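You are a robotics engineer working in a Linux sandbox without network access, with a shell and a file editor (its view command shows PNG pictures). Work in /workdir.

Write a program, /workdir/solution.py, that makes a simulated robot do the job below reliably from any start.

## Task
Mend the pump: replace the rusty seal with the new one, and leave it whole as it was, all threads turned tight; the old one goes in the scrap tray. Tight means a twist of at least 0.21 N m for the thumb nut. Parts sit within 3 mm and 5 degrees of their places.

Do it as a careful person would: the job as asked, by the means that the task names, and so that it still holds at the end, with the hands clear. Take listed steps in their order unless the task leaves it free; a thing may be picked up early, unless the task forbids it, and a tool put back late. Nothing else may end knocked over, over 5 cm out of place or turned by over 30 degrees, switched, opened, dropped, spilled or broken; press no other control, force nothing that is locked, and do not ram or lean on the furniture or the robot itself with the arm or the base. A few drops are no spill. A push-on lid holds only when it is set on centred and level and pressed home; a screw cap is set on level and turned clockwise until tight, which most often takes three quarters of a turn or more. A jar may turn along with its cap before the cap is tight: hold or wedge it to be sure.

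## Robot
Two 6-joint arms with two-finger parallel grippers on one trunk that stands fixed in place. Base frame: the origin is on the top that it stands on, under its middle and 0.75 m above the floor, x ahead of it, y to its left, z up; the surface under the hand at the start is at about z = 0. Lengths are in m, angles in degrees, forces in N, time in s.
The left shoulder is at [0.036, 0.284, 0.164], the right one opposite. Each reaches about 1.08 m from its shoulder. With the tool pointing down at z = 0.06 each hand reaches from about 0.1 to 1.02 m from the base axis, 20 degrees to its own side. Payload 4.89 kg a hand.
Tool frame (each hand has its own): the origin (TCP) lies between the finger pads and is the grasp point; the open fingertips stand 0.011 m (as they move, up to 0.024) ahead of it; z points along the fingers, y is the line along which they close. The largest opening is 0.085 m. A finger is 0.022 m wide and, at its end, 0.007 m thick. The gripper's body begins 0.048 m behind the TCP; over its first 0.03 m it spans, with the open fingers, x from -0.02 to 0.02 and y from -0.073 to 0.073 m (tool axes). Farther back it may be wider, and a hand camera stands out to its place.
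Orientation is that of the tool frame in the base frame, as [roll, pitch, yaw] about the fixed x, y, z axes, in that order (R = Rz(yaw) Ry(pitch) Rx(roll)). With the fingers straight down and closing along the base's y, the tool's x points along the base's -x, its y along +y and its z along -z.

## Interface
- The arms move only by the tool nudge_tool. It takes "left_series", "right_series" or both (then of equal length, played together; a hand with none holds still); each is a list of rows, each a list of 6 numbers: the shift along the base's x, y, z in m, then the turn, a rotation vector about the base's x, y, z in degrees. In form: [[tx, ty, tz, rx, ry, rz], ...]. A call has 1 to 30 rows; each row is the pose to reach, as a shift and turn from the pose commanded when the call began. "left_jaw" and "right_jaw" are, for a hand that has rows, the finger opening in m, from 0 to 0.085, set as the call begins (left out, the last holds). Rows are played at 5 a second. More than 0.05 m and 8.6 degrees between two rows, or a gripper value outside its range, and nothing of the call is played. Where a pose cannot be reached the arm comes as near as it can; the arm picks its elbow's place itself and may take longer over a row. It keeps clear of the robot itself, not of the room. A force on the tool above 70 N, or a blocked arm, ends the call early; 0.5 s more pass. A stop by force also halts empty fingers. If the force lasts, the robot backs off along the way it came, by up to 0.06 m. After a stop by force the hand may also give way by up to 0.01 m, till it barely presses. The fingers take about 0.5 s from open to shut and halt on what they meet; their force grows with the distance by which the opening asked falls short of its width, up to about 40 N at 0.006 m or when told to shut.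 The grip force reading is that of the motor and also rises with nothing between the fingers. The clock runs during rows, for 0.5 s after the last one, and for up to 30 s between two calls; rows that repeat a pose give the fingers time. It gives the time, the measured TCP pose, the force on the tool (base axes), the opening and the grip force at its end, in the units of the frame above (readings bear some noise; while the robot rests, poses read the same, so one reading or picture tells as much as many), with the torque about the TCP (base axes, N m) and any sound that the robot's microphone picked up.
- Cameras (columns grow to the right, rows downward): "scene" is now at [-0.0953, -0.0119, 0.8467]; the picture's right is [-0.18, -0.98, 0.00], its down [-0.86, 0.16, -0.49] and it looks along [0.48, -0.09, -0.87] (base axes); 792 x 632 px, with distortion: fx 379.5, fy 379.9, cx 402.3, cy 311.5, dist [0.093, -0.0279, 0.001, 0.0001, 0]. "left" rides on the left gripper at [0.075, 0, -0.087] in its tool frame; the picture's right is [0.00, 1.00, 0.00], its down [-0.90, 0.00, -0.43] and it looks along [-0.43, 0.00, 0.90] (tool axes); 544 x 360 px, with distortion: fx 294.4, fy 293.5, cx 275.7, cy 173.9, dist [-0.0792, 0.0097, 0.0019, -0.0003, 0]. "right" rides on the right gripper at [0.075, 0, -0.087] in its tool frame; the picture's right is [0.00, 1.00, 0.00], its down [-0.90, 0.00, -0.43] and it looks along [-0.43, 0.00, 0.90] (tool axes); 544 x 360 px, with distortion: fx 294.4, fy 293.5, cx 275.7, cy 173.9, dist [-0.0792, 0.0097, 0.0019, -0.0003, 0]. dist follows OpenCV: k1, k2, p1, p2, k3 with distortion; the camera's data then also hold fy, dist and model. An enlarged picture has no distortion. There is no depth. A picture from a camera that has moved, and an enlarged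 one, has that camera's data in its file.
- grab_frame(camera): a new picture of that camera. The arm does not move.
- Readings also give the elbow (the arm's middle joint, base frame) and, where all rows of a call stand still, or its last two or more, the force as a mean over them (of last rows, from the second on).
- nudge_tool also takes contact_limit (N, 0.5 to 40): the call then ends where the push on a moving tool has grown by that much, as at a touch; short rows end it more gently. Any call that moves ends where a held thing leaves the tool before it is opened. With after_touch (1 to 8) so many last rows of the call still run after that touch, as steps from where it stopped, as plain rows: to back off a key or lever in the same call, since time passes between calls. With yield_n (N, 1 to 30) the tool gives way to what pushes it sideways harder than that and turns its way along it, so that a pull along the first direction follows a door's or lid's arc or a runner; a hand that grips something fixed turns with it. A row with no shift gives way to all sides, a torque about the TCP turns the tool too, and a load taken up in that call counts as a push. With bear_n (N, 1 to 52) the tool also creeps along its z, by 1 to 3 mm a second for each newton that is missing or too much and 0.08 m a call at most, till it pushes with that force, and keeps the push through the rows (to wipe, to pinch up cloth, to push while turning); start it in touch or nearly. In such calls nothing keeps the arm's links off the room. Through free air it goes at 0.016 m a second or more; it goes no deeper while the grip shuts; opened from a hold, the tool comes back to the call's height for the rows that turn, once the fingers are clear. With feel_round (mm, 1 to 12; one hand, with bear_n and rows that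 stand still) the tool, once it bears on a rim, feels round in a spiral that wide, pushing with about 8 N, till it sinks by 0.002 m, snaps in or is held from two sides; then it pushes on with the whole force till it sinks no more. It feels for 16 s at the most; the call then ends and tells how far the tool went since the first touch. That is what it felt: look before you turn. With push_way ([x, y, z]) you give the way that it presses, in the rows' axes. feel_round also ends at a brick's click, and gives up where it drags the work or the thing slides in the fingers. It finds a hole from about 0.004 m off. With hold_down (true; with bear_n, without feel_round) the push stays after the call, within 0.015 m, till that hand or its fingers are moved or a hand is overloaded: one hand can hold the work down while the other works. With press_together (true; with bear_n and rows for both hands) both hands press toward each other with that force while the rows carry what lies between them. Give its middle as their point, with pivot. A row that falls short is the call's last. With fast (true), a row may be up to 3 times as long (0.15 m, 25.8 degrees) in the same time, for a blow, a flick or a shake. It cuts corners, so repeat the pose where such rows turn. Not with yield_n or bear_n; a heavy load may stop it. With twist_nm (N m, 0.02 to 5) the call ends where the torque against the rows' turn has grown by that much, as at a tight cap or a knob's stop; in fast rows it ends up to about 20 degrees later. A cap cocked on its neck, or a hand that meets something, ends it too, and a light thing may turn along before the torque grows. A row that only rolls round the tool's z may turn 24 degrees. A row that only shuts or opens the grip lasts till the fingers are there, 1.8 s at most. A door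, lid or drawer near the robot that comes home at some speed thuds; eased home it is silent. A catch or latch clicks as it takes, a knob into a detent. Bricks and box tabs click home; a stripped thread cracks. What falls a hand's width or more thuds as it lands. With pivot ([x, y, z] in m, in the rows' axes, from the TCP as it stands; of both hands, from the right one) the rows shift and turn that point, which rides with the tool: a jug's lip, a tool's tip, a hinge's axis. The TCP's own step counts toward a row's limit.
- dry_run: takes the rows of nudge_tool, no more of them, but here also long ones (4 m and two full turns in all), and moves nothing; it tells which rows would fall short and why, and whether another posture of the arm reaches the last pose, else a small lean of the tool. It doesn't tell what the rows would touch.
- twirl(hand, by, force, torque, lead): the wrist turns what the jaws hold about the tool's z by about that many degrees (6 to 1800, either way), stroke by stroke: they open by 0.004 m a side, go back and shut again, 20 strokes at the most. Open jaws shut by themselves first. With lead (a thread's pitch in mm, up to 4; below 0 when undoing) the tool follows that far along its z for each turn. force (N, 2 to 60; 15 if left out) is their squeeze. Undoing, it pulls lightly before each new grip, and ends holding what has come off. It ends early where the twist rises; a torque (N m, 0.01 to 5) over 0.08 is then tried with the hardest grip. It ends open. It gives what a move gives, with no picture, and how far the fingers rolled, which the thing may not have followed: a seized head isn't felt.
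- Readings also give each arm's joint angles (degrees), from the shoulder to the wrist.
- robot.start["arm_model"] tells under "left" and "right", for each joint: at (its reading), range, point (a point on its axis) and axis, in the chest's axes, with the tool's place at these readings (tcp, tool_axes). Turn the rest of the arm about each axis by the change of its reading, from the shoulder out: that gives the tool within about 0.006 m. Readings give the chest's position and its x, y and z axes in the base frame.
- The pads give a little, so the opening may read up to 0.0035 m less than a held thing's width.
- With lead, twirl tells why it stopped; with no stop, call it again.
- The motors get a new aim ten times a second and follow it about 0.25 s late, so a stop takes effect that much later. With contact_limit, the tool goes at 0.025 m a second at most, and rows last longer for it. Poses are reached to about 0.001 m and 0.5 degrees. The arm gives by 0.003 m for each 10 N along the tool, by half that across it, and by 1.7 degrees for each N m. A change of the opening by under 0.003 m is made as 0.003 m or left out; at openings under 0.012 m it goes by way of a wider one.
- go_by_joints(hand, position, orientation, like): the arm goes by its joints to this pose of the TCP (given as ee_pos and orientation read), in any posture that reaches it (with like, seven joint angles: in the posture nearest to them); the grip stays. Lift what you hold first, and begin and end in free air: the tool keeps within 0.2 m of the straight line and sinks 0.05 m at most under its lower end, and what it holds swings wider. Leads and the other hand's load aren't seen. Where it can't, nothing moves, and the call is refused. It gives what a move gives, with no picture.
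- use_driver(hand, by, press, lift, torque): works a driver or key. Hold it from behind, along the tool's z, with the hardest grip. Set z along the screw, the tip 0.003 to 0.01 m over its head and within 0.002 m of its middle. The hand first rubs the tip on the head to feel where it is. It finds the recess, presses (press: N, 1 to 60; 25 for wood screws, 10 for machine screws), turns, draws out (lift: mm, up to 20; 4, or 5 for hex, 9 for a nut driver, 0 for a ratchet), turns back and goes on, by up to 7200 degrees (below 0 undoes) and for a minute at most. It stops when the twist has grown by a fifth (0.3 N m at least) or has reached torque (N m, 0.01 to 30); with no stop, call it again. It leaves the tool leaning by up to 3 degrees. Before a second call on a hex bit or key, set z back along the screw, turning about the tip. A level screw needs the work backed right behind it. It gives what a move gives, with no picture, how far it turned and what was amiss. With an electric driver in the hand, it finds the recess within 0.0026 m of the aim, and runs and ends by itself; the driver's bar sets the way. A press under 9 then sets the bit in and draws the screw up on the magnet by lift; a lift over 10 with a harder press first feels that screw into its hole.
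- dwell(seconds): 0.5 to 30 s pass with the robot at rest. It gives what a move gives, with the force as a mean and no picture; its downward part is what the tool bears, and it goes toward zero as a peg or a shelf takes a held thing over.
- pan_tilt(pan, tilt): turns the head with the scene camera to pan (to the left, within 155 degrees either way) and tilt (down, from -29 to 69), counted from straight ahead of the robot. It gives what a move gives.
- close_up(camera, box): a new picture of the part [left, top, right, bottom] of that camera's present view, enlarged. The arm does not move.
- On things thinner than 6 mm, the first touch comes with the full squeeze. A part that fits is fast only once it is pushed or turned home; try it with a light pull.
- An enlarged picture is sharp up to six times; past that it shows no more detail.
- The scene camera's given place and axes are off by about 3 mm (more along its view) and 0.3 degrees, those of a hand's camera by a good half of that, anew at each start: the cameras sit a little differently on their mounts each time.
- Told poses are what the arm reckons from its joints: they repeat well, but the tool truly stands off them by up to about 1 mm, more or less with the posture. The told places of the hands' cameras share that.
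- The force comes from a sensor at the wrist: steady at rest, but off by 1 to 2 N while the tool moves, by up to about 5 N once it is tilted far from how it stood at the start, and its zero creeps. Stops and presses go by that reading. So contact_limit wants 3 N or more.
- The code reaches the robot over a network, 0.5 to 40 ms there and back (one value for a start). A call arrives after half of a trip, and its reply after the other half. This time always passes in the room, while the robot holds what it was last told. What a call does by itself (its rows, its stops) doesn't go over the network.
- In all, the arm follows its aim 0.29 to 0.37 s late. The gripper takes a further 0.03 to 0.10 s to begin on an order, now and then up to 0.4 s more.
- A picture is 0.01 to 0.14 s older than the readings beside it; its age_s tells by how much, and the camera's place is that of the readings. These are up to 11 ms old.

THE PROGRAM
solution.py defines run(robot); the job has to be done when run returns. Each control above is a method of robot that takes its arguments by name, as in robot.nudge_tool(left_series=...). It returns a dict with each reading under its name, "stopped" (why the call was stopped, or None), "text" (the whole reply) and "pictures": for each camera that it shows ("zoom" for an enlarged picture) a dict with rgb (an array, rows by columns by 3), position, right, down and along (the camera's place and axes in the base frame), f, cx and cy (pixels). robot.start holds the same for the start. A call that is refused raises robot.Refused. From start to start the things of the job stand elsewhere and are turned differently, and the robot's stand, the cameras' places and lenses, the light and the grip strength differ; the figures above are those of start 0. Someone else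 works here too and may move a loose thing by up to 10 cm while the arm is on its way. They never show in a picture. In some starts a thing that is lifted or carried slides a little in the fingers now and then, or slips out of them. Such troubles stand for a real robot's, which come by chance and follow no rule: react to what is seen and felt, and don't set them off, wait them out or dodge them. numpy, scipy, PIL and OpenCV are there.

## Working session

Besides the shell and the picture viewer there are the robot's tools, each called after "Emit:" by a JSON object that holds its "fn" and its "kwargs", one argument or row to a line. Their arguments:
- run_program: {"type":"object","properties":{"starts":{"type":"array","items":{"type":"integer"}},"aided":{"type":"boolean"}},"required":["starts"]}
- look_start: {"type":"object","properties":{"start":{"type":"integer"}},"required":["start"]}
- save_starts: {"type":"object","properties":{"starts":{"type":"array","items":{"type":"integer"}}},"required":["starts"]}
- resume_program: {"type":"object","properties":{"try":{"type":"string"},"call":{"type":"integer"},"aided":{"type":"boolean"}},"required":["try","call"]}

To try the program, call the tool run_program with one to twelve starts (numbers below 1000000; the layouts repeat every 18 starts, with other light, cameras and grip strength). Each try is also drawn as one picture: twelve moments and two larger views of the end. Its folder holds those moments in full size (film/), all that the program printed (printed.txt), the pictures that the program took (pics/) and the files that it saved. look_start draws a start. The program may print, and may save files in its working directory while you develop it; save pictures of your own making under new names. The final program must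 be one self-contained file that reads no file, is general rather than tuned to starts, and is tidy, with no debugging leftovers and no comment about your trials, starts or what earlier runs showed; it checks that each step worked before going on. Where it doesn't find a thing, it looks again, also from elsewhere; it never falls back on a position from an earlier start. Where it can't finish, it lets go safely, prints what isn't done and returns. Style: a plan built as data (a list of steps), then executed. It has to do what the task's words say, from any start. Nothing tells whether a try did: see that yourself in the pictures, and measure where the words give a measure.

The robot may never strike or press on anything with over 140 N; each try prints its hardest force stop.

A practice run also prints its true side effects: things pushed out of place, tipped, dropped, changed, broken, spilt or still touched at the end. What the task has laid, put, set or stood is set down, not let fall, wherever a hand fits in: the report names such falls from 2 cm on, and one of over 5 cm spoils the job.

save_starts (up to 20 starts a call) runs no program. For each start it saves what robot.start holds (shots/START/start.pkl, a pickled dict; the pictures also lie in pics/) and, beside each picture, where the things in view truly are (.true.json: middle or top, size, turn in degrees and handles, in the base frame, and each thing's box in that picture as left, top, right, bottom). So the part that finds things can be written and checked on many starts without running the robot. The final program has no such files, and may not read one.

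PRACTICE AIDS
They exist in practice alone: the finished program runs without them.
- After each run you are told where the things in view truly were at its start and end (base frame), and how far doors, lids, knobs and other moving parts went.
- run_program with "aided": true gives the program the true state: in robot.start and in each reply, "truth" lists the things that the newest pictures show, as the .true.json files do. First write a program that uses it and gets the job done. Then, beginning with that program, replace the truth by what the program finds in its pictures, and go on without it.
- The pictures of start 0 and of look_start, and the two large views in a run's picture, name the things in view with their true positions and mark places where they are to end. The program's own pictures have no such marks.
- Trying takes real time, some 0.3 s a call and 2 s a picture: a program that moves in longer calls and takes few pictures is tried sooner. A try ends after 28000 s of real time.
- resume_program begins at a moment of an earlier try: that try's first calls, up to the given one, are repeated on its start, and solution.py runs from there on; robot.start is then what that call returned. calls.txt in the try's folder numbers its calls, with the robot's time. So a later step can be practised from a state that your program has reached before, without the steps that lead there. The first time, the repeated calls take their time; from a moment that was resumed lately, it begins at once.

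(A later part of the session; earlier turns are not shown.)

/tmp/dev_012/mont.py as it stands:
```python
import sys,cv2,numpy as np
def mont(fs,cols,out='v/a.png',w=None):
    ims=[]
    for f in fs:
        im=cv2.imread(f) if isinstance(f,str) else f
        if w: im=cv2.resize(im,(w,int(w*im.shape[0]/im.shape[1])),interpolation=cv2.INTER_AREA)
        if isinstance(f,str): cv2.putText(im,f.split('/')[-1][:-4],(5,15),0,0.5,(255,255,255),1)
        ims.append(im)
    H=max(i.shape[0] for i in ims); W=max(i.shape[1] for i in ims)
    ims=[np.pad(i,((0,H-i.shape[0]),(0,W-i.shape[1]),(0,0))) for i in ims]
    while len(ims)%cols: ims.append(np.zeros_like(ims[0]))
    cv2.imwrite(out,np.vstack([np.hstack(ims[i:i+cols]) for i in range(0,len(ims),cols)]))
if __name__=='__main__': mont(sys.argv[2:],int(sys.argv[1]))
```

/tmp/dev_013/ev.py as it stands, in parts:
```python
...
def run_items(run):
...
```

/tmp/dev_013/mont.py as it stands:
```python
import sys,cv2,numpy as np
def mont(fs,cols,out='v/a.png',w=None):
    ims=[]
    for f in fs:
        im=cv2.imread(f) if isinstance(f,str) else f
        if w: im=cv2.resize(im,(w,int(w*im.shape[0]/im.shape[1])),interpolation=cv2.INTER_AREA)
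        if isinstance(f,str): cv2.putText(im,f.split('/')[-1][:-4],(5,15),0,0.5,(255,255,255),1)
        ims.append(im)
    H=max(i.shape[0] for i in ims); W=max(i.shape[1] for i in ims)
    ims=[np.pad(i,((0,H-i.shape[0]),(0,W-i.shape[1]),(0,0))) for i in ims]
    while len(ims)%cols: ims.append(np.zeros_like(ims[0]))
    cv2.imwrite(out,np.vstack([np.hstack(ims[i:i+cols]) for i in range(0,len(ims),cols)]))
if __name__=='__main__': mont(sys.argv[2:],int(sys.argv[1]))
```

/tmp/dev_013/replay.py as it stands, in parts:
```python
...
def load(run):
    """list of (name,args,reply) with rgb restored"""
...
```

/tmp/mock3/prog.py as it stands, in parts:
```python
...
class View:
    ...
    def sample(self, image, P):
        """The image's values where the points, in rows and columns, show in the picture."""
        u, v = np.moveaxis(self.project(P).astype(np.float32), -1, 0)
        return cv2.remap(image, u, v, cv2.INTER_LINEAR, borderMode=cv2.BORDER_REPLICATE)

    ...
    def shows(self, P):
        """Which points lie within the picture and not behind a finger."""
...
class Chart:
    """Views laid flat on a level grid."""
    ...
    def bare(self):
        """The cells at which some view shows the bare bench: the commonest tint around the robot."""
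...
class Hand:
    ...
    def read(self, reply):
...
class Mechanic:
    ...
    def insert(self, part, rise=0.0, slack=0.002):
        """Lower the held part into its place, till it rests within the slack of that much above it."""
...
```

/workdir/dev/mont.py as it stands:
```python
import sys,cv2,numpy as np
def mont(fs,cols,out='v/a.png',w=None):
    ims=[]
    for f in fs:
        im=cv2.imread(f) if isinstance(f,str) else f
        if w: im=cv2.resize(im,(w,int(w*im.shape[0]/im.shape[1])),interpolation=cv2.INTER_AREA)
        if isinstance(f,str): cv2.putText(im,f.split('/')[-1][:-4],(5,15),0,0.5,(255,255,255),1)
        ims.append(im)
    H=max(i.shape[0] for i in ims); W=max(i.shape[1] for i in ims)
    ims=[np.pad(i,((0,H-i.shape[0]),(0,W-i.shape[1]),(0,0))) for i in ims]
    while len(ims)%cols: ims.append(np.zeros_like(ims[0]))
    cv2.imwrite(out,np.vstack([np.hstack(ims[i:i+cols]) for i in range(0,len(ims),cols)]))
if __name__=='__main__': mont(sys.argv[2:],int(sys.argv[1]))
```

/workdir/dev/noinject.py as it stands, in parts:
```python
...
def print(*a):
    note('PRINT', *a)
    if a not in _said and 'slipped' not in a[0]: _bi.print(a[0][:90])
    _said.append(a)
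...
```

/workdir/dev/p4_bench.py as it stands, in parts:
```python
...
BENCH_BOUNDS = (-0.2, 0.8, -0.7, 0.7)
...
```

View /workdir/v/a.png

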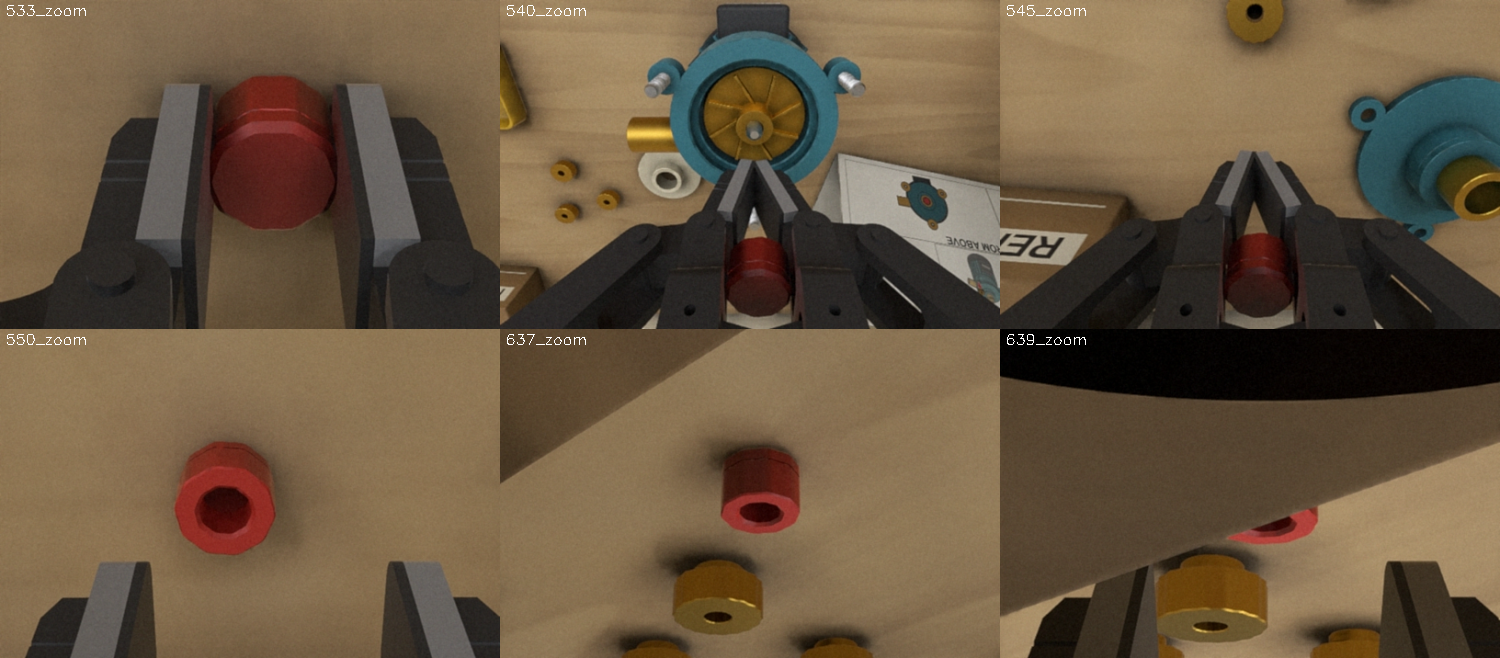

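```bash
cd /workdir; python - <<'E'
import sys; sys.path.insert(0,'dev')
from mont import mont
P='runs/015_start215/pics/'
mont([P+'601_right.png',P+'605_right.png',P+'609_right.png',P+'613_right.png'],2)
E
ls shots | head -30; cat shots/17/pics/*scene*.true.json | python -c "
import json,sys
d=json.load(sys.stdin)
for t in (d if isinstance(d,list) else d.get('things',d)): print(str(t)[:250])"
```

```text
0
1
10
11
12
13
14
15
16
17
2
3
4
5
6
7
8
9
{'name': 'new seal', 'centre': [0.271, -0.1, 0.006], 'size': [0.026, 0.026, 0.012], 'yaw': -28.0, 'tilt': 0, 'foot_top_z': [0.0, 0.012], 'box': [617, 515, 642, 539]}
{'name': 'pump cover', 'centre': [0.204, 0.1, 0.176], 'size': [0.127, 0.126, 0.044], 'yaw': -90.0, 'tilt': 0, 'foot_top_z': [0.154, 0.198], 'box': [399, 334, 508, 413]}
{'name': 'thumb nut', 'centre': [0.257, 0.1, 0.169], 'size': [0.028, 0.028, 0.016], 'yaw': -90.0, 'tilt': 0, 'foot_top_z': [0.161, 0.177], 'box': [485, 328, 509, 350]}
{'name': 'thumb nut', 'centre': [0.164, 0.154, 0.169], 'size': [0.028, 0.028, 0.016], 'yaw': -90.0, 'tilt': 0, 'foot_top_z': [0.161, 0.177], 'box': [396, 341, 420, 363]}
{'name': 'thumb nut', 'centre': [0.164, 0.046, 0.169], 'size': [0.028, 0.028, 0.016], 'yaw': -90.0, 'tilt': 0, 'foot_top_z': [0.161, 0.177], 'box': [464, 382, 490, 406]}
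{'name': 'leaflet', 'centre': [0.442, 0.392, 0.133], 'size': [0.42, 0.193, 0.265], 'yaw': -103.0, 'tilt': 0, 'foot_top_z': [0.0, 0.265], 'box': [324, 101, 559, 372]}
{'name': 'spares box', 'centre': [0.555, -0.34, 0.035], 'size': [0.17, 0.1, 0.07], 'yaw': -96.0, 'tilt': 0, 'foot_top_z': [0.0, 0.07]}
```

View /workdir/v/a.png

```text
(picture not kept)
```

```bash
cd /workdir; cat dev/p1_geom.py
```

```text
"""Mend the pump: strip it, scrap the rusty seal, fit the new one and build the pump up again.

Lengths are in metres and angles in degrees, in the robot's base frame unless stated.
"""
import contextlib
import heapq
import itertools
from dataclasses import dataclass, field

import cv2
import numpy as np
from scipy.spatial.transform import Rotation

UP = np.array([0.0, 0.0, 1.0])


class Trouble(Exception):
    """Something could not be done."""


class NoWay(Trouble):
    """The arm cannot get to where it should; it has not moved."""


# ---------------------------------------------------------------- geometry

def unit(v):
    return v / np.maximum(np.linalg.norm(v, axis=-1, keepdims=True), 1e-12)


def wrap(angle, period=360.0):
    return (angle + period / 2) % period - period / 2


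def heading(angle):
    """Level unit vector(s) at that azimuth."""
    a = np.radians(angle)
    return np.stack([np.cos(a), np.sin(a), np.zeros_like(a)], -1)


def azimuth(v):
    return np.degrees(np.arctan2(v[..., 1], v[..., 0]))


def turn(rotvec):
    return Rotation.from_rotvec(rotvec, degrees=True).as_matrix()


def turn_between(a, b):
    """Rotation vector that takes orientation a to orientation b."""
    return Rotation.from_matrix(b @ a.T).as_rotvec(degrees=True)


def swing(a, b):
    """Smallest rotation that takes direction a to direction b."""
    axis = np.cross(a, b)
    if np.linalg.norm(axis) < 1e-9:
        return np.eye(3) if a @ b > 0 else turn(180 * unit(np.cross(a, [0.6, 0.8, 0.1])))
    return turn(unit(axis) * np.degrees(np.arctan2(np.linalg.norm(axis), a @ b)))


def tool_down(yaw, lean=0.0):
    """Tool pointing down with its camera towards azimuth yaw; lean tips the wrist that way."""
    x, y = heading(yaw), heading(yaw - 90.0)
    return turn(-lean * y) @ np.stack([x, y, -UP], 1)


def at_height(p, z):
    return np.array([p[0], p[1], z], float)


def gap_xy(a, b):
    return float(np.hypot(a[0] - b[0], a[1] - b[1]))


@dataclass
class Pose:
    p: np.ndarray
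    R: np.ndarray = field(default_factory=lambda: np.eye(3))

    def __mul__(self, other):
        return Pose(self.p + self.R @ other.p, self.R @ other.R)

    def inverse(self):
        return Pose(-self.R.T @ self.p, self.R.T)

    def apply(self, points):
        return np.asarray(points) @ self.R.T + self.p

    def shifted(self, d):
        return Pose(self.p + d, self.R)

    def backed(self, distance):
        """The pose drawn back along its own z."""
        return self.shifted(-distance * self.R[:, 2])

    @property
    def yaw(self):
        return float(azimuth(self.R[:, 0]))

    @property
    def tilt(self):
        return float(np.degrees(np.arccos(np.clip(self.R[2, 2], -1, 1))))


def standing(p, yaw=0.0):
    return Pose(np.array(p, float), turn(yaw * UP))


# An obstacle is a function that gives the signed distance of points from a solid.

def outside(excess):
    return np.linalg.norm(np.maximum(excess, 0), axis=-1) + np.minimum(excess.max(-1), 0)


def corners(low, high):
    return np.array(list(itertools.product(*zip(low, high))), float)


def solid_box(pose, low, high):
    middle, half = (np.array(high) + low) / 2, (np.array(high) - low) / 2
    return lambda P: outside(np.abs((P - pose.p) @ pose.R - middle) - half)


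def rings_mm(*rows):
    """A shape: upright rings, one a row, each as x, y, outer radius, bore radius, bottom and top."""
    return np.array(rows, float).reshape(-1, 6) / 1000


def solid_rings(shape, pose):
    x, y, radius, bore, low, high = shape.T

    def distance(P):
        Q = ((P - pose.p) @ pose.R)[..., None, :]
        r = np.hypot(Q[..., 0] - x, Q[..., 1] - y)
        across = np.maximum(r - radius, np.where(bore > 0, bore - r, -1))
        return outside(np.stack([across, np.maximum(low - Q[..., 2], Q[..., 2] - high)], -1)).min(-1)
    return distance


def rod_distance(P, a, b, radius):
    along = np.clip(((P - a) * (b - a)).sum(-1) / ((b - a) ** 2).sum(-1), 0, 1)
    return np.linalg.norm(P - a - along[..., None] * (b - a), axis=-1) - radius


def solid_rod(a, b, radius):
    return lambda P: rod_distance(P, np.asarray(a), np.asarray(b), radius)


TRAY = (-0.06, -0.05, 0), (0.06, 0.05, 0.028)


def solid_tray(pose):
    outer = solid_box(pose, *TRAY)
    hollow = solid_box(pose, (-0.055, -0.045, 0.004), (0.055, 0.045, 1))
    return lambda P: np.maximum(outer(P), -hollow(P))


def solid_easel(pose):
    """The leaflet: a board that leans back from its front edge, whose right end is at pose."""
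    def distance(P):
        x, y, z = np.moveaxis((P - pose.p) @ pose.R, -1, 0)
        return np.maximum.reduce([0.574 * z - 0.819 * x, z - 0.27, -y, y - 0.43, x - 0.2])
    return distance


MAST = [solid_rings(rings_mm((0, 0, 48, 0, 0, 90)), standing([0, 0, 0])),
        solid_box(standing([0, 0, 0]), (-0.12, -0.027, 0.085), (0.071, 0.027, 0.118)),
        solid_rod((0, 0, 0.11), (-0.15, 0, 0.75), 0.02)]


# ---------------------------------------------------------------- the arms' shape

def tip_reach(gap):
    """How far the fingertips stand ahead of the TCP at that opening."""
    return float(np.interp(gap, [0.0, 0.02, 0.04, 0.06, 0.085], [0.024, 0.0235, 0.022, 0.0185, 0.011]))


def gripper_balls(gap):
    """Balls (x, y, z, radius), in tool axes, that wrap the fingers, the gripper and its camera."""
    tip, half = tip_reach(gap), gap / 2
    balls = [(0, 0, z, 0.042) for z in (-0.11, -0.135, -0.16, -0.185)]
    balls += [(0.078, 0, -0.099, 0.022), (0.052, 0, -0.112, 0.018), (0, 0, -0.085, 0.028)]
    for side in (-1, 1):
        for x in (-0.007, 0.007):
            balls += [(x, side * (half + 0.0035), tip - 0.004, 0.004),
                      (x, side * (half + 0.006), tip - 0.013, 0.007),
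                      (x * 0.7, side * (half + 0.009), tip - 0.028, 0.010)]
        balls += [(0, side * (half + 0.013), tip - 0.046, 0.016),
                  (0, side * (half / 2 + 0.032), tip - 0.067, 0.02),
                  (0, side * (half / 3 + 0.042), tip - 0.088, 0.02)]
    return np.array(balls)


class ArmShape:
    """Kinematics and bulk of one arm, with its elbow up."""
    UPPER, FORE, SIDE, WRIST, TOOL, SHOULDER_Z = 0.425, 0.392, 0.134, 0.1, 0.2422, 0.164

    def __init__(self, start, side):
        self.sign = 1.0 if side == "right" else -1.0
        self.base = at_height(start["arm_model"][side]["point"][0], self.SHOULDER_Z)

    def axes(self, p, z):
        """The arm's forward and sideways directions, and the axis of its last joint but one."""
        d = p - self.TOOL * z - self.base
        radius = np.maximum(np.hypot(d[..., 0], d[..., 1]), self.SIDE + 1e-6)
        forward = heading(azimuth(d) - self.sign * np.degrees(np.arcsin(self.SIDE / radius)))
        aside = self.sign * np.cross(UP, forward)
        return forward, aside, self.sign * unit(np.cross(z, aside))

    def roll(self, pose):
        """Angle of the last joint about the tool's z; zero is the middle of its range."""
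        z, home = pose.R[:, 2], -self.axes(pose.p, pose.R[:, 2])[2]
        return float(np.degrees(np.arctan2(np.cross(home, pose.R[:, 0]) @ z, home @ pose.R[:, 0])))

    def rolled(self, p, z, roll):
        x = turn(roll * z) @ -self.axes(p, z)[2]
        return Pose(p, np.stack([x, np.cross(z, x), z], 1))

    def links(self, p, z):
        """For tool places p and directions z: the links as rods, and whether the arm gets there."""
        forward, aside, axis = self.axes(p, z)
        wrist3 = p - self.TOOL * z
        wrist2 = wrist3 - self.WRIST * axis
        wrist1 = wrist2 - 0.127 * aside
        out, up = ((wrist1 - self.base) * forward).sum(-1), wrist1[..., 2] - self.SHOULDER_Z
        span = np.hypot(out, up)
        spread = (self.UPPER ** 2 + span ** 2 - self.FORE ** 2) / (2 * self.UPPER * span)
        lean = np.arctan2(out, up) - np.arccos(np.clip(spread, -1, 1))
        elbow = self.base + self.UPPER * (np.sin(lean)[..., None] * forward + np.cos(lean)[..., None] * UP)
        base = np.broadcast_to(self.base, elbow.shape)
        rods = [(base - 0.15 * UP, base + 0.01 * UP, 0.066),
                (base, base + 0.15 * aside, 0.06),
                (base + 0.138 * aside, elbow + 0.138 * aside, 0.05),
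                (elbow, elbow + 0.15 * aside, 0.06),
                (elbow, wrist1, 0.04),
                (wrist1 - 0.012 * aside, wrist2, 0.042),
                (wrist2 - 0.02 * axis, wrist3, 0.042),
                (wrist3 - 0.02 * z, wrist3 + 0.06 * z, 0.042)]
        return rods, (span > 0.125) & (span < 0.8) & (out > 0.02) & (np.abs((z * aside).sum(-1)) < 0.95)

    def solids(self, pose, gap):
        rods, _ = self.links(pose.p, pose.R[:, 2])
        reach = max(0.05 + gap / 3, 0.1)
        return [solid_rod(*rod) for rod in rods] + [solid_rod(*pose.apply([[0, 0, -0.1], [0, 0, -0.07]]), reach)]

    def clearance(self, poses, gap, obstacles, load=None):
        """For each tool pose, the room between the arm and the bench, the obstacles or itself.

        The fingers are guided more finely than the rest, so their room counts five times over.
        """
        p, R = np.array([q.p for q in poses]), np.array([q.R for q in poses])
        rods, reachable = self.links(p, R[:, :, 2])
        balls = gripper_balls(gap) if load is None else np.vstack([gripper_balls(gap), load])
        hand = p[:, None] + np.einsum("nij,kj->nki", R, balls[:, :3])
        points, radii = [hand], [balls[:, 3]]
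        for (a, b, radius), count in zip(rods[1:], (3, 7, 3, 9, 4, 4, 3)):
            points.append(a[:, None] + np.linspace(0, 1, count)[:, None] * (b - a)[:, None])
            radii.append(np.full(count, radius))
        points, radii = np.concatenate(points, 1), np.concatenate(radii)
        distance = np.min([points[..., 2]] + [solid(points) for solid in obstacles], 0)
        least = np.where(reachable, ((distance - radii) * np.where(radii < 0.011, 5, 1)).min(1), -1.0)
        for a, b, radius in rods[:5]:
            least = np.minimum(least, (rod_distance(hand, a[:, None], b[:, None], radius) - balls[:, 3]).min(1))
        return least
```

```bash
cd /workdir; cat dev/p2_vision.py
```

```text
# ---------------------------------------------------------------- pictures

# Colours, as ranges of log(red / green), log(blue / green) and brightness.
COLOURS = {"teal": ((-1.2, -0.1, 20), (-0.25, 0.3, 150)),
           "blue": ((-1.5, 0.38, 25), (-0.2, 2.0, 255)),
           "brass": ((0.0, -4.0, 25), (0.6, -0.5, 255)),
           "red": ((0.7, -0.6, 25), (3.0, 0.3, 255)),
           "rust": ((0.31, -0.5, 35), (0.65, -0.12, 170)),
           "white": ((-0.09, -0.18, 70), (0.1, 0.1, 255)),
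           "dark": ((-0.25, -0.3, 0), (0.25, 0.35, 62))}


class View:
    """A picture of a hand's camera. seat is the camera's told pose on the tool, mount its correction."""

    def __init__(self, picture, seat, mount, gap):
        self.image = cv2.GaussianBlur(np.asarray(picture["rgb"], np.float32), (0, 0), 0.9)
        self.focal = np.array([picture["f"], picture.get("fy", picture["f"])], float)
        self.middle = np.array([picture["cx"], picture["cy"]], float)
        self.dist = np.array(picture.get("dist", np.zeros(5)), float)
        axes = Rotation.from_matrix(np.array([picture[k] for k in ("right", "down", "along")], float).T)
        told = Pose(np.array(picture["position"], float), axes.as_matrix())
        self.camera, self.tool, self.gap = told * mount, told * seat.inverse(), gap
        logs = np.log(self.image + 4)
        self.tints = np.dstack([logs[..., 0] - logs[..., 1], logs[..., 2] - logs[..., 1], self.image.mean(-1)])

    def mask(self, colour):
        return cv2.inRange(self.tints, *COLOURS[colour]).astype(np.float32) / 255

    def project(self, P):
        Q = (P - self.camera.p) @ self.camera.R
        x, y = np.moveaxis(np.clip(Q[..., :2] / np.maximum(Q[..., 2:], 1e-6), -1.6, 1.6), -1, 0)
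        (k1, k2, p1, p2, k3), r2 = self.dist, x * x + y * y
        scale = 1 + r2 * (k1 + r2 * (k2 + r2 * k3))
        bent = np.stack([x * scale + 2 * p1 * x * y + p2 * (r2 + 2 * x * x),
                         y * scale + 2 * p2 * x * y + p1 * (r2 + 2 * y * y)], -1)
        return bent * self.focal + self.middle

    def sample(self, image, P):
        """The image's values where the points, in rows and columns, show in the picture."""
        u, v = np.moveaxis(self.project(P).astype(np.float32), -1, 0)
        return cv2.remap(image, u, v, cv2.INTER_LINEAR, borderMode=cv2.BORDER_REPLICATE)

    def pixel_size(self, p):
        return float(np.linalg.norm(p - self.camera.p) / self.focal[0])

    def apart_from(self, things, margin=0.004):
        """A mask of the picture without the things, each given by points on its hull."""
        mask = np.ones(self.image.shape[:2], np.float32)
        for points in things:
            hull = cv2.convexHull(np.rint(self.project(points)).astype(np.int32))
            cv2.fillConvexPoly(mask, hull, 0)
            cv2.polylines(mask, [hull], True, 0, 1 + int(2 * margin / self.pixel_size(points.mean(0))))
        return mask

    def shows(self, P):
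        """Which points lie within the picture and not behind a finger."""
        uv = self.project(P)
        seen = ((uv > 2) & (uv < np.array(self.image.shape[1::-1]) - 3)).all(-1)
        seen &= (P - self.camera.p) @ self.camera.R[:, 2] > 0.02
        local = self.tool.inverse()
        eye, Q = local.apply(self.camera.p), local.apply(P)
        for back in np.arange(0.0, 0.072, 0.004):
            t = (tip_reach(self.gap) - back - eye[2]) / np.maximum(Q[..., 2] - eye[2], 1e-6)
            x, y = np.abs(eye[0] + t * (Q[..., 0] - eye[0])), np.abs(eye[1] + t * (Q[..., 1] - eye[1]))
            half_width, inner, outer = ((0.012, self.gap / 2, self.gap / 2 + 0.009 + 0.45 * back) if back < 0.04
                                        else (0.022, self.gap / 2 * (0.09 - back) / 0.05, 0.085))
            seen &= ~((t < 1) & (x < half_width) & (y > inner) & (y < outer))
        return seen


# ---------------------------------------------------------------- round things and their edges

def behind(shape, P, eye, skin=0.0004):
    """Which points the shape hides from the eye; all in the shape's own frame."""
    x, y, radius, bore, low, high = shape.T
    way = eye - P
    rise = np.where(np.abs(way[:, 2:]) < 1e-9, 1e-9, way[:, 2:])
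    t0, t1 = np.sort(np.clip([(low + skin - P[:, 2:]) / rise, (high - skin - P[:, 2:]) / rise], 0, 1), 0)
    px, py, wx, wy = P[:, :1] - x, P[:, 1:2] - y, way[:, :1], way[:, 1:2]
    nearest = np.clip(-(px * wx + py * wy) / (wx * wx + wy * wy + 1e-12), t0, t1)
    r0, r1, r_least = (np.hypot(px + t * wx, py + t * wy) for t in (t0, t1, nearest))
    return ((t1 > t0) & (r_least < radius - skin) & (np.maximum(r0, r1) > np.where(bore > 0, bore + skin, 0))).any(1)


def outline(shape, eye, spacing=0.0022):
    """Points on the shape's edges as seen from the eye, and the edges' directions there."""
    circles = [(x, y, r, z) for x, y, *radii, low, high in shape for r in radii for z in (low, high) if r > 0]
    points, directions = [], []
    for x, y, r, z in (circle for circle in circles if circles.count(circle) == 1):
        out = heading(np.linspace(0, 360, int(2 * np.pi * r / spacing) + 8, endpoint=False))
        points.append(r * out + (x, y, z))
        directions.append(np.cross(UP, out))
    for x, y, radius, _, low, high in shape:
        centre = np.array([x, y, 0.0])
        if gap_xy(eye, centre) > radius:
            flank = azimuth(eye - centre) + np.degrees(np.arccos(radius / gap_xy(eye, centre))) * np.array([-1, 1])
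            for z in np.arange(low + spacing / 2, high, spacing):
                points.append(centre + radius * heading(flank) + z * UP)
                directions.append(np.array([UP, UP]))
    return np.concatenate(points), np.concatenate(directions)


def in_sight(view, P, bodies):
    """Which points show in the view, clear of the bodies, given as (shape, pose)."""
    seen = view.shows(P)
    for shape, pose in bodies:
        local = pose.inverse()
        seen[seen] = ~behind(shape, local.apply(P[seen]), local.apply(view.camera.p))
    return seen


def visible_edges(view, shape, pose, others=()):
    """The edge points that show in the view, and at each the direction across the edge."""
    points, directions = outline(shape, pose.inverse().apply(view.camera.p))
    P = pose.apply(points)
    across = np.cross(unit(P - view.camera.p), directions @ pose.R.T)
    seen = in_sight(view, P, [(shape, pose), *others]) & (np.linalg.norm(across, axis=1) > 0.25)
    return P[seen], unit(across[seen])


def contrast(a, b):
    """How unlike two colours are; a change of hue counts for more than one of brightness."""
    d = a - b
    grey = d.mean(-1)
    return np.sqrt(grey ** 2 + 2.5 * ((d - grey[..., None]) ** 2).sum(-1))


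def edge_offsets(view, P, across, reach):
    """How far from each point the picture has its edge, and how distinct that is, from 0 to 1."""
    pixel = view.pixel_size(P.mean(0))
    step = max(pixel / 2, reach / 12)
    s = np.arange(-int(max(reach, 1.5 * pixel) / step) - 3, int(max(reach, 1.5 * pixel) / step) + 4) * step
    colours = view.sample(view.image, P[:, None] + s[:, None] * across[:, None])
    slope = contrast(colours[:, 4:], colours[:, :-4]) / (colours.mean((1, 2))[:, None] + 25)
    s, rows = s[2:-2], np.arange(len(P))
    inner = slope[:, 1:-1]
    peaks = np.where((inner >= slope[:, :-2]) & (inner > slope[:, 2:]), inner, 0)
    best = np.argmax(np.sqrt(peaks) / (1 + (s[1:-1] / s[-1]) ** 2), 1)
    before, at, after = (slope[rows, best + k] for k in range(3))
    offset = s[best + 1] + step * np.clip(0.5 * (before - after) / np.minimum(before - 2 * at + after, -1e-9), -1, 1)
    return offset, np.clip((peaks[rows, best] - 0.025) / 0.06, 0, 1)


@dataclass
class Fit:
    """Where a shape's edges agree best with the pictures, and how many of them do in each."""
    pose: Pose
    matched: list
    counts: list
    mount: Pose

    @property
    def share(self):
        return sum(self.matched) / max(sum(self.counts), 30)

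    @property
    def worst(self):
        """The share in the view that agrees least, of those that show a good part of the shape."""
        return min([self.share] + [m / n for m, n in zip(self.matched, self.counts) if n > 0.5 * max(self.counts)])


def fit_edges(views, shape, pose, slack, others=(), axes=np.eye(3), reaches=(2, 1.2, 0.7, 0.5, 0.4), mount_slack=(0, 0)):
    """Move the shape till its edges lie on those in the views.

    slack is how far it may be expected to be off, as a shift (m) and a turn (degrees) along and about
    the axes. With mount_slack (m, degrees) the camera's seat on the hand is corrected as well.
    """
    sigma = np.r_[slack[:3], np.radians(slack[3:]), [mount_slack[0]] * 3, [np.radians(mount_slack[1])] * 3]
    total, mount, lift = np.zeros(12), Pose(np.zeros(3)), shape[:, 4:].mean() * UP
    for reach in np.array(reaches) / 1000:
        pivot, rows, offsets, weights, matched, counts = pose.apply(lift), [], [], [], [], []
        for view in views:
            P, N = visible_edges(view, shape, pose, others)
            if len(P) < 5:
                continue
            offset, distinct = edge_offsets(view, P, N, reach)
            tolerance = max(reach / 2, 0.7 * view.pixel_size(pivot))
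            eye = view.camera
            rows.append(np.hstack([N @ axes, np.cross(P - pivot, N) @ axes, -N @ eye.R, -np.cross(P - eye.p, N) @ eye.R]))
            offsets.append(offset)
            weights.append(distinct / tolerance ** 2)
            matched.append(float((distinct * np.exp(-0.5 * (offset / (1.5 * tolerance)) ** 2)).sum()))
            counts.append(len(P))
        if not rows:
            break
        J, offset, weight = np.vstack(rows) * sigma, np.concatenate(offsets), np.concatenate(weights)
        step = np.zeros(12)
        for _ in range(4):
            w = 0.3 * weight / (1 + weight * (offset - J @ step) ** 2)
            step = np.linalg.solve(J.T @ (J * w[:, None]) + np.eye(12), J.T @ (w * offset) - total)
        total += step
        shift, spin, eye_shift, eye_spin = (step * sigma).reshape(4, 3)
        rotation = turn(np.degrees(axes @ spin))
        pose = Pose(pivot + axes @ shift + rotation @ (pose.p - pivot), rotation @ pose.R)
        if any(mount_slack):
            change = Pose(eye_shift, turn(np.degrees(eye_spin)))
            mount = mount * change
            for view in views:
                view.camera = view.camera * change
    return Fit(pose, matched, counts, mount)


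def edge_scores(views, shape, pose, shifts, blur, others=()):
    """For each shift of the shape, how well its edges agree with the views, to within the blur."""
    scores, count = np.zeros(len(shifts)), 0
    for view in views:
        P, N = (values[::1 + int(blur / 0.0022)] for values in visible_edges(view, shape, pose, others))
        if len(P):
            image = cv2.GaussianBlur(view.image, (0, 0), max(0.5 * blur / view.pixel_size(pose.p), 0.3))
            a, b = (view.sample(image, shifts[:, None] + P + side * 0.7 * blur * N) for side in (-1, 1))
            scores += np.tanh(contrast(a, b) / (0.3 * (a + b).mean(-1) / 2 + 8)).sum(1)
            count += len(P)
    return scores / max(count, 30)


def grid(radius, step, first=np.array([1.0, 0, 0]), second=np.array([0, 1.0, 0])):
    """Points of a square grid that lie within the radius."""
    s = np.arange(-int(radius / step), int(radius / step) + 1) * step
    points = (s[:, None, None] * first + s[None, :, None] * second).reshape(-1, 3)
    return points[np.linalg.norm(points, axis=1) <= radius]


def ball(radius, step):
    """Points of a cubic grid that lie within the radius."""
    points = np.concatenate([grid(radius, step) + k * step * UP for k in range(-int(radius / step), int(radius / step) + 1)])
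    return points[np.linalg.norm(points, axis=1) <= radius]


def attitudes(symmetry):
    """Orientations, spread evenly, of a thing that looks the same after that turn about its z."""
    for tilt in np.arange(0.0, 181.0, 18.0):
        for way in np.linspace(0, 360, max(round(20 * np.sin(np.radians(tilt))), 1), endpoint=False):
            for yaw in np.arange(-symmetry / 2, symmetry / 2 or 1, 30.0):
                yield turn(tilt * heading(way)) @ turn(yaw * UP)


def patch(x0, x1, y0, y1, step=0.003):
    """Points that fill a level rectangle."""
    x, y = np.meshgrid(np.arange(x0, x1, step) + step / 2, np.arange(y0, y1, step) + step / 2, indexing="ij")
    return np.stack([x, y, np.zeros_like(x)], -1)


def annulus(inner, outer):
    points = grid(outer, (outer - inner) / 5)
    return points[np.linalg.norm(points, axis=1) >= inner]


# ---------------------------------------------------------------- finding things by their colours

def blocked(P, eye, solids, margin=0.004):
    """Which points lie in a solid or behind one, as seen from the eye."""
    rise = np.r_[np.arange(0.0, 0.06, 0.008), np.arange(0.06, 0.3, 0.02)]
    Q = P[:, None] + np.minimum(rise / (eye[2] - P[:, 2:]), 0.8)[..., None] * (eye - P)[:, None]
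    return np.any([(distance(Q) < margin).any(1) for distance in solids], 0)


class Chart:
    """Views laid flat on a level grid."""

    def __init__(self, views, bounds, step):
        self.views, self.step, self.cells = views, step, patch(*bounds, step)

    def layer(self, colour, z, known=(), alike=()):
        """The share of the views that show the colour at each cell.

        A view does not count where known solids hide the cell, or where it shows one of the things alike.
        """
        P = self.cells + z * UP
        total, count = np.zeros(P.shape[:2], np.float32), np.zeros(P.shape[:2], np.float32)
        for view in self.views:
            seen, mask = view.shows(P) & (view.sample(view.apart_from(alike), P) > 0.5), view.sample(view.mask(colour), P)
            if known:
                near = seen & (cv2.dilate(total + mask, np.ones((3, 3))) > 0)
                seen[near] = ~blocked(P[near], view.camera.p, known)
            total, count = total + mask * seen, count + seen
        return total / np.maximum(count, 1)

    def bare(self):
        """The cells at which some view shows the bare bench: the commonest tint around the robot."""
        bare = np.zeros(self.cells.shape[:2], bool)
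        for view in self.views:
            seen, tints = view.shows(self.cells), view.sample(view.tints, self.cells)
            usual = np.median(tints[seen & (np.abs(self.cells[..., 0] - 0.3) < 0.25)], 0)
            bare |= seen & (np.abs(tints - usual)[..., :2] < (0.06, 0.085)).all(-1) & (tints[..., 2] > 0.55 * usual[2])
        return cv2.medianBlur(bare.astype(np.uint8), 3) > 0

    def match(self, marks, yaws=(0.0,)):
        """How well a pattern fits at each cell, and at which yaw. A mark is (layer, points, weight)."""
        scores = np.zeros((len(yaws), *self.cells.shape[:2]), np.float32)
        for score, yaw in zip(scores, yaws):
            for layer, points, weight in marks:
                cells = np.rint(points.reshape(-1, 3) @ turn(yaw * UP).T / self.step).astype(int)[:, :2]
                half = np.abs(cells).max(0)
                kernel = np.zeros(2 * half + 1, np.float32)
                np.add.at(kernel, tuple((cells + half).T), weight / len(cells))
                score += cv2.filter2D(layer, -1, kernel, borderType=cv2.BORDER_CONSTANT)
        return scores.max(0), np.asarray(yaws)[scores.argmax(0)]

    def best(self, marks, yaws=(0.0,), allowed=True):
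        """The pose at which a pattern fits best, and its score."""
        scores, yaws = self.match(marks, yaws)
        cell = np.unravel_index(np.argmax(np.where(allowed, scores, -np.inf)), scores.shape)
        return standing(self.cells[cell], yaws[cell]), float(scores[cell])
```

```bash
cd /workdir; python - <<'E'
import json,glob
for k in range(18):
    T={}
    for f in glob.glob(f'shots/{k}/pics/*.true.json'):
        d=json.load(open(f))
        for t in (d if isinstance(d,list) else d.get('things',d)): T.setdefault(t['name'],t)
    print(k,'; '.join(f"{n} {t['centre'][:2]} y{t['yaw']:.0f}" + (str(t['size']) if 'box' in n else '') for n,t in T.items() if n not in('thumb nut',)))
E
```

```text
Traceback (most recent call last):
  File "<stdin>", line 7, in <module>
  File "<stdin>", line 7, in <genexpr>
KeyError: 'centre'
```

```bash
cd /workdir; python - <<'E'
import json,glob
for k in range(18):
    T={}
    for f in glob.glob(f'shots/{k}/pics/*.true.json'):
        d=json.load(open(f))
        for t in (d if isinstance(d,list) else d.get('things',d)): T.setdefault(t['name'],t)
    print(k,'; '.join(f"{n} {t['centre'][:2]} y{t['yaw']:.0f}" + (str(t['size']) if 'box' in n else '') for n,t in T.items() if n not in('thumb nut',) and 'centre' in t))
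E
python - <<'E'
import sys; sys.path.insert(0,'/workdir/dev')
exec(open('/workdir/dev/ev.py').read())
import glob
ims=[]
for r in sorted(glob.glob('/workdir/runs/015_*')):
    view,items=run_items(r.split('/')[-1])
    V=[view(k) for k in (1,2,3,4)]
    ch=Chart(V,BENCH_BOUNDS,0.004); bare=ch.bare()
    acc=np.zeros(ch.cells.shape); n=np.zeros(ch.cells.shape[:2])
    for v in V:
        s=v.shows(ch.cells); acc+=v.sample(v.image,ch.cells)*s[...,None]; n+=s
    im=(acc/np.maximum(n,1)[...,None]).astype(np.uint8)[...,::-1].copy()
    c,_=cv2.findContours(bare.astype(np.uint8),cv2.RETR_LIST,cv2.CHAIN_APPROX_NONE); cv2.drawContours(im,c,-1,(0,255,0),1)
    ims.append(im[::-1,::-1].copy())
from mont import mont
mont(ims,4,out='/workdir/v/a.png')
E
```

```text
0 new seal [0.097, -0.118] y-12; diffuser plate [0.145, 0.1] y-90; pump cover [0.154, 0.1] y-90; shaft cap [0.145, 0.1] y-90; spares box [0.505, -0.34] y-96[0.17, 0.1, 0.07]; leaflet [0.357, 0.308] y-88
1 new seal [0.258, -0.127] y113; pump cover [0.204, 0.05] y-90; spares box [0.555, -0.39] y-96[0.17, 0.1, 0.07]; spare pump motor [0.196, 0.039] y-90
2 new seal [0.088, 0.171] y-123; diffuser plate [0.195, 0.1] y-90; pump cover [0.204, 0.1] y-90; shaft cap [0.195, 0.1] y-90; spare pump motor [0.196, 0.089] y-90; leaflet [0.422, 0.36] y-94; scrap tray [0.167, -0.083] y-124
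3 new seal [0.344, 0.208] y106; pump cover [0.204, 0.15] y-90; shaft cap [0.195, 0.15] y-90; spare pump motor [0.196, 0.139] y-90; leaflet [0.5, 0.313] y-89
4 new seal [0.258, -0.096] y155; diffuser plate [0.195, 0.1] y-90; pump cover [0.204, 0.1] y-90; shaft cap [0.195, 0.1] y-90; leaflet [0.466, 0.287] y-71
5 new seal [0.031, -0.206] y-1; diffuser plate [0.195, 0.1] y-90; pump cover [0.204, 0.1] y-90; shaft cap [0.195, 0.1] y-90; leaflet [0.467, 0.293] y-88; spares box [0.555, -0.34] y-96[0.17, 0.1, 0.07]
6 new seal [0.265, -0.06] y152; diffuser plate [0.195, 0.1] y-90; pump cover [0.204, 0.1] y-90; shaft cap [0.195, 0.1] y-90; leaflet [0.454, 0.359] y-92; spares box [0.555, -0.34] y-96[0.17, 0.1, 0.07]
7 new seal [0.064, -0.064] y81; diffuser plate [0.195, 0.1] y-90; pump cover [0.204, 0.1] y-90; shaft cap [0.195, 0.1] y-90; leaflet [0.46, 0.359] y-75; spares box [0.555, -0.34] y-96[0.17, 0.1, 0.07]
8 new seal [0.209, -0.073] y122; diffuser plate [0.195, 0.1] y-90; pump cover [0.204, 0.1] y-90; shaft cap [0.195, 0.1] y-90; leaflet [0.393, 0.45] y-80
9 new seal [0.079, -0.116] y-50; diffuser plate [0.195, 0.1] y-90; pump cover [0.204, 0.1] y-90; shaft cap [0.195, 0.1] y-90; leaflet [0.526, 0.34] y-89; spares box [0.555, -0.34] y-96[0.17, 0.1, 0.07]
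10 new seal [0.211, -0.228] y-67; diffuser plate [0.195, 0.1] y-90; pump cover [0.204, 0.1] y-90; shaft cap [0.195, 0.1] y-90; leaflet [0.482, 0.39] y-90; spares box [0.555, -0.34] y-96[0.17, 0.1, 0.07]
11 new seal [0.385, 0.012] y63; pump cover [0.154, 0.05] y-90; leaflet [0.374, 0.328] y-91
12 new seal [0.075, 0.145] y147; pump cover [0.204, 0.1] y-90; leaflet [0.432, 0.371] y-78
13 new seal [0.327, -0.037] y-18; pump cover [0.204, 0.15] y-90; leaflet [0.39, 0.486] y-87; spares box [0.555, -0.29] y-96[0.17, 0.1, 0.07]
14 new seal [-0.002, -0.194] y-136; pump cover [0.154, 0.0] y-90; spares box [0.505, -0.44] y-96[0.17, 0.1, 0.07]
15 new seal [0.216, -0.006] y140; pump cover [0.204, 0.15] y-90; leaflet [0.427, 0.461] y-73
16 new seal [0.072, 0.093] y169; pump cover [0.204, 0.05] y-90; leaflet [0.423, 0.216] y-92
17 new seal [0.271, -0.1] y-28; pump cover [0.204, 0.1] y-90; leaflet [0.442, 0.392] y-103; spares box [0.555, -0.34] y-96[0.17, 0.1, 0.07]
```

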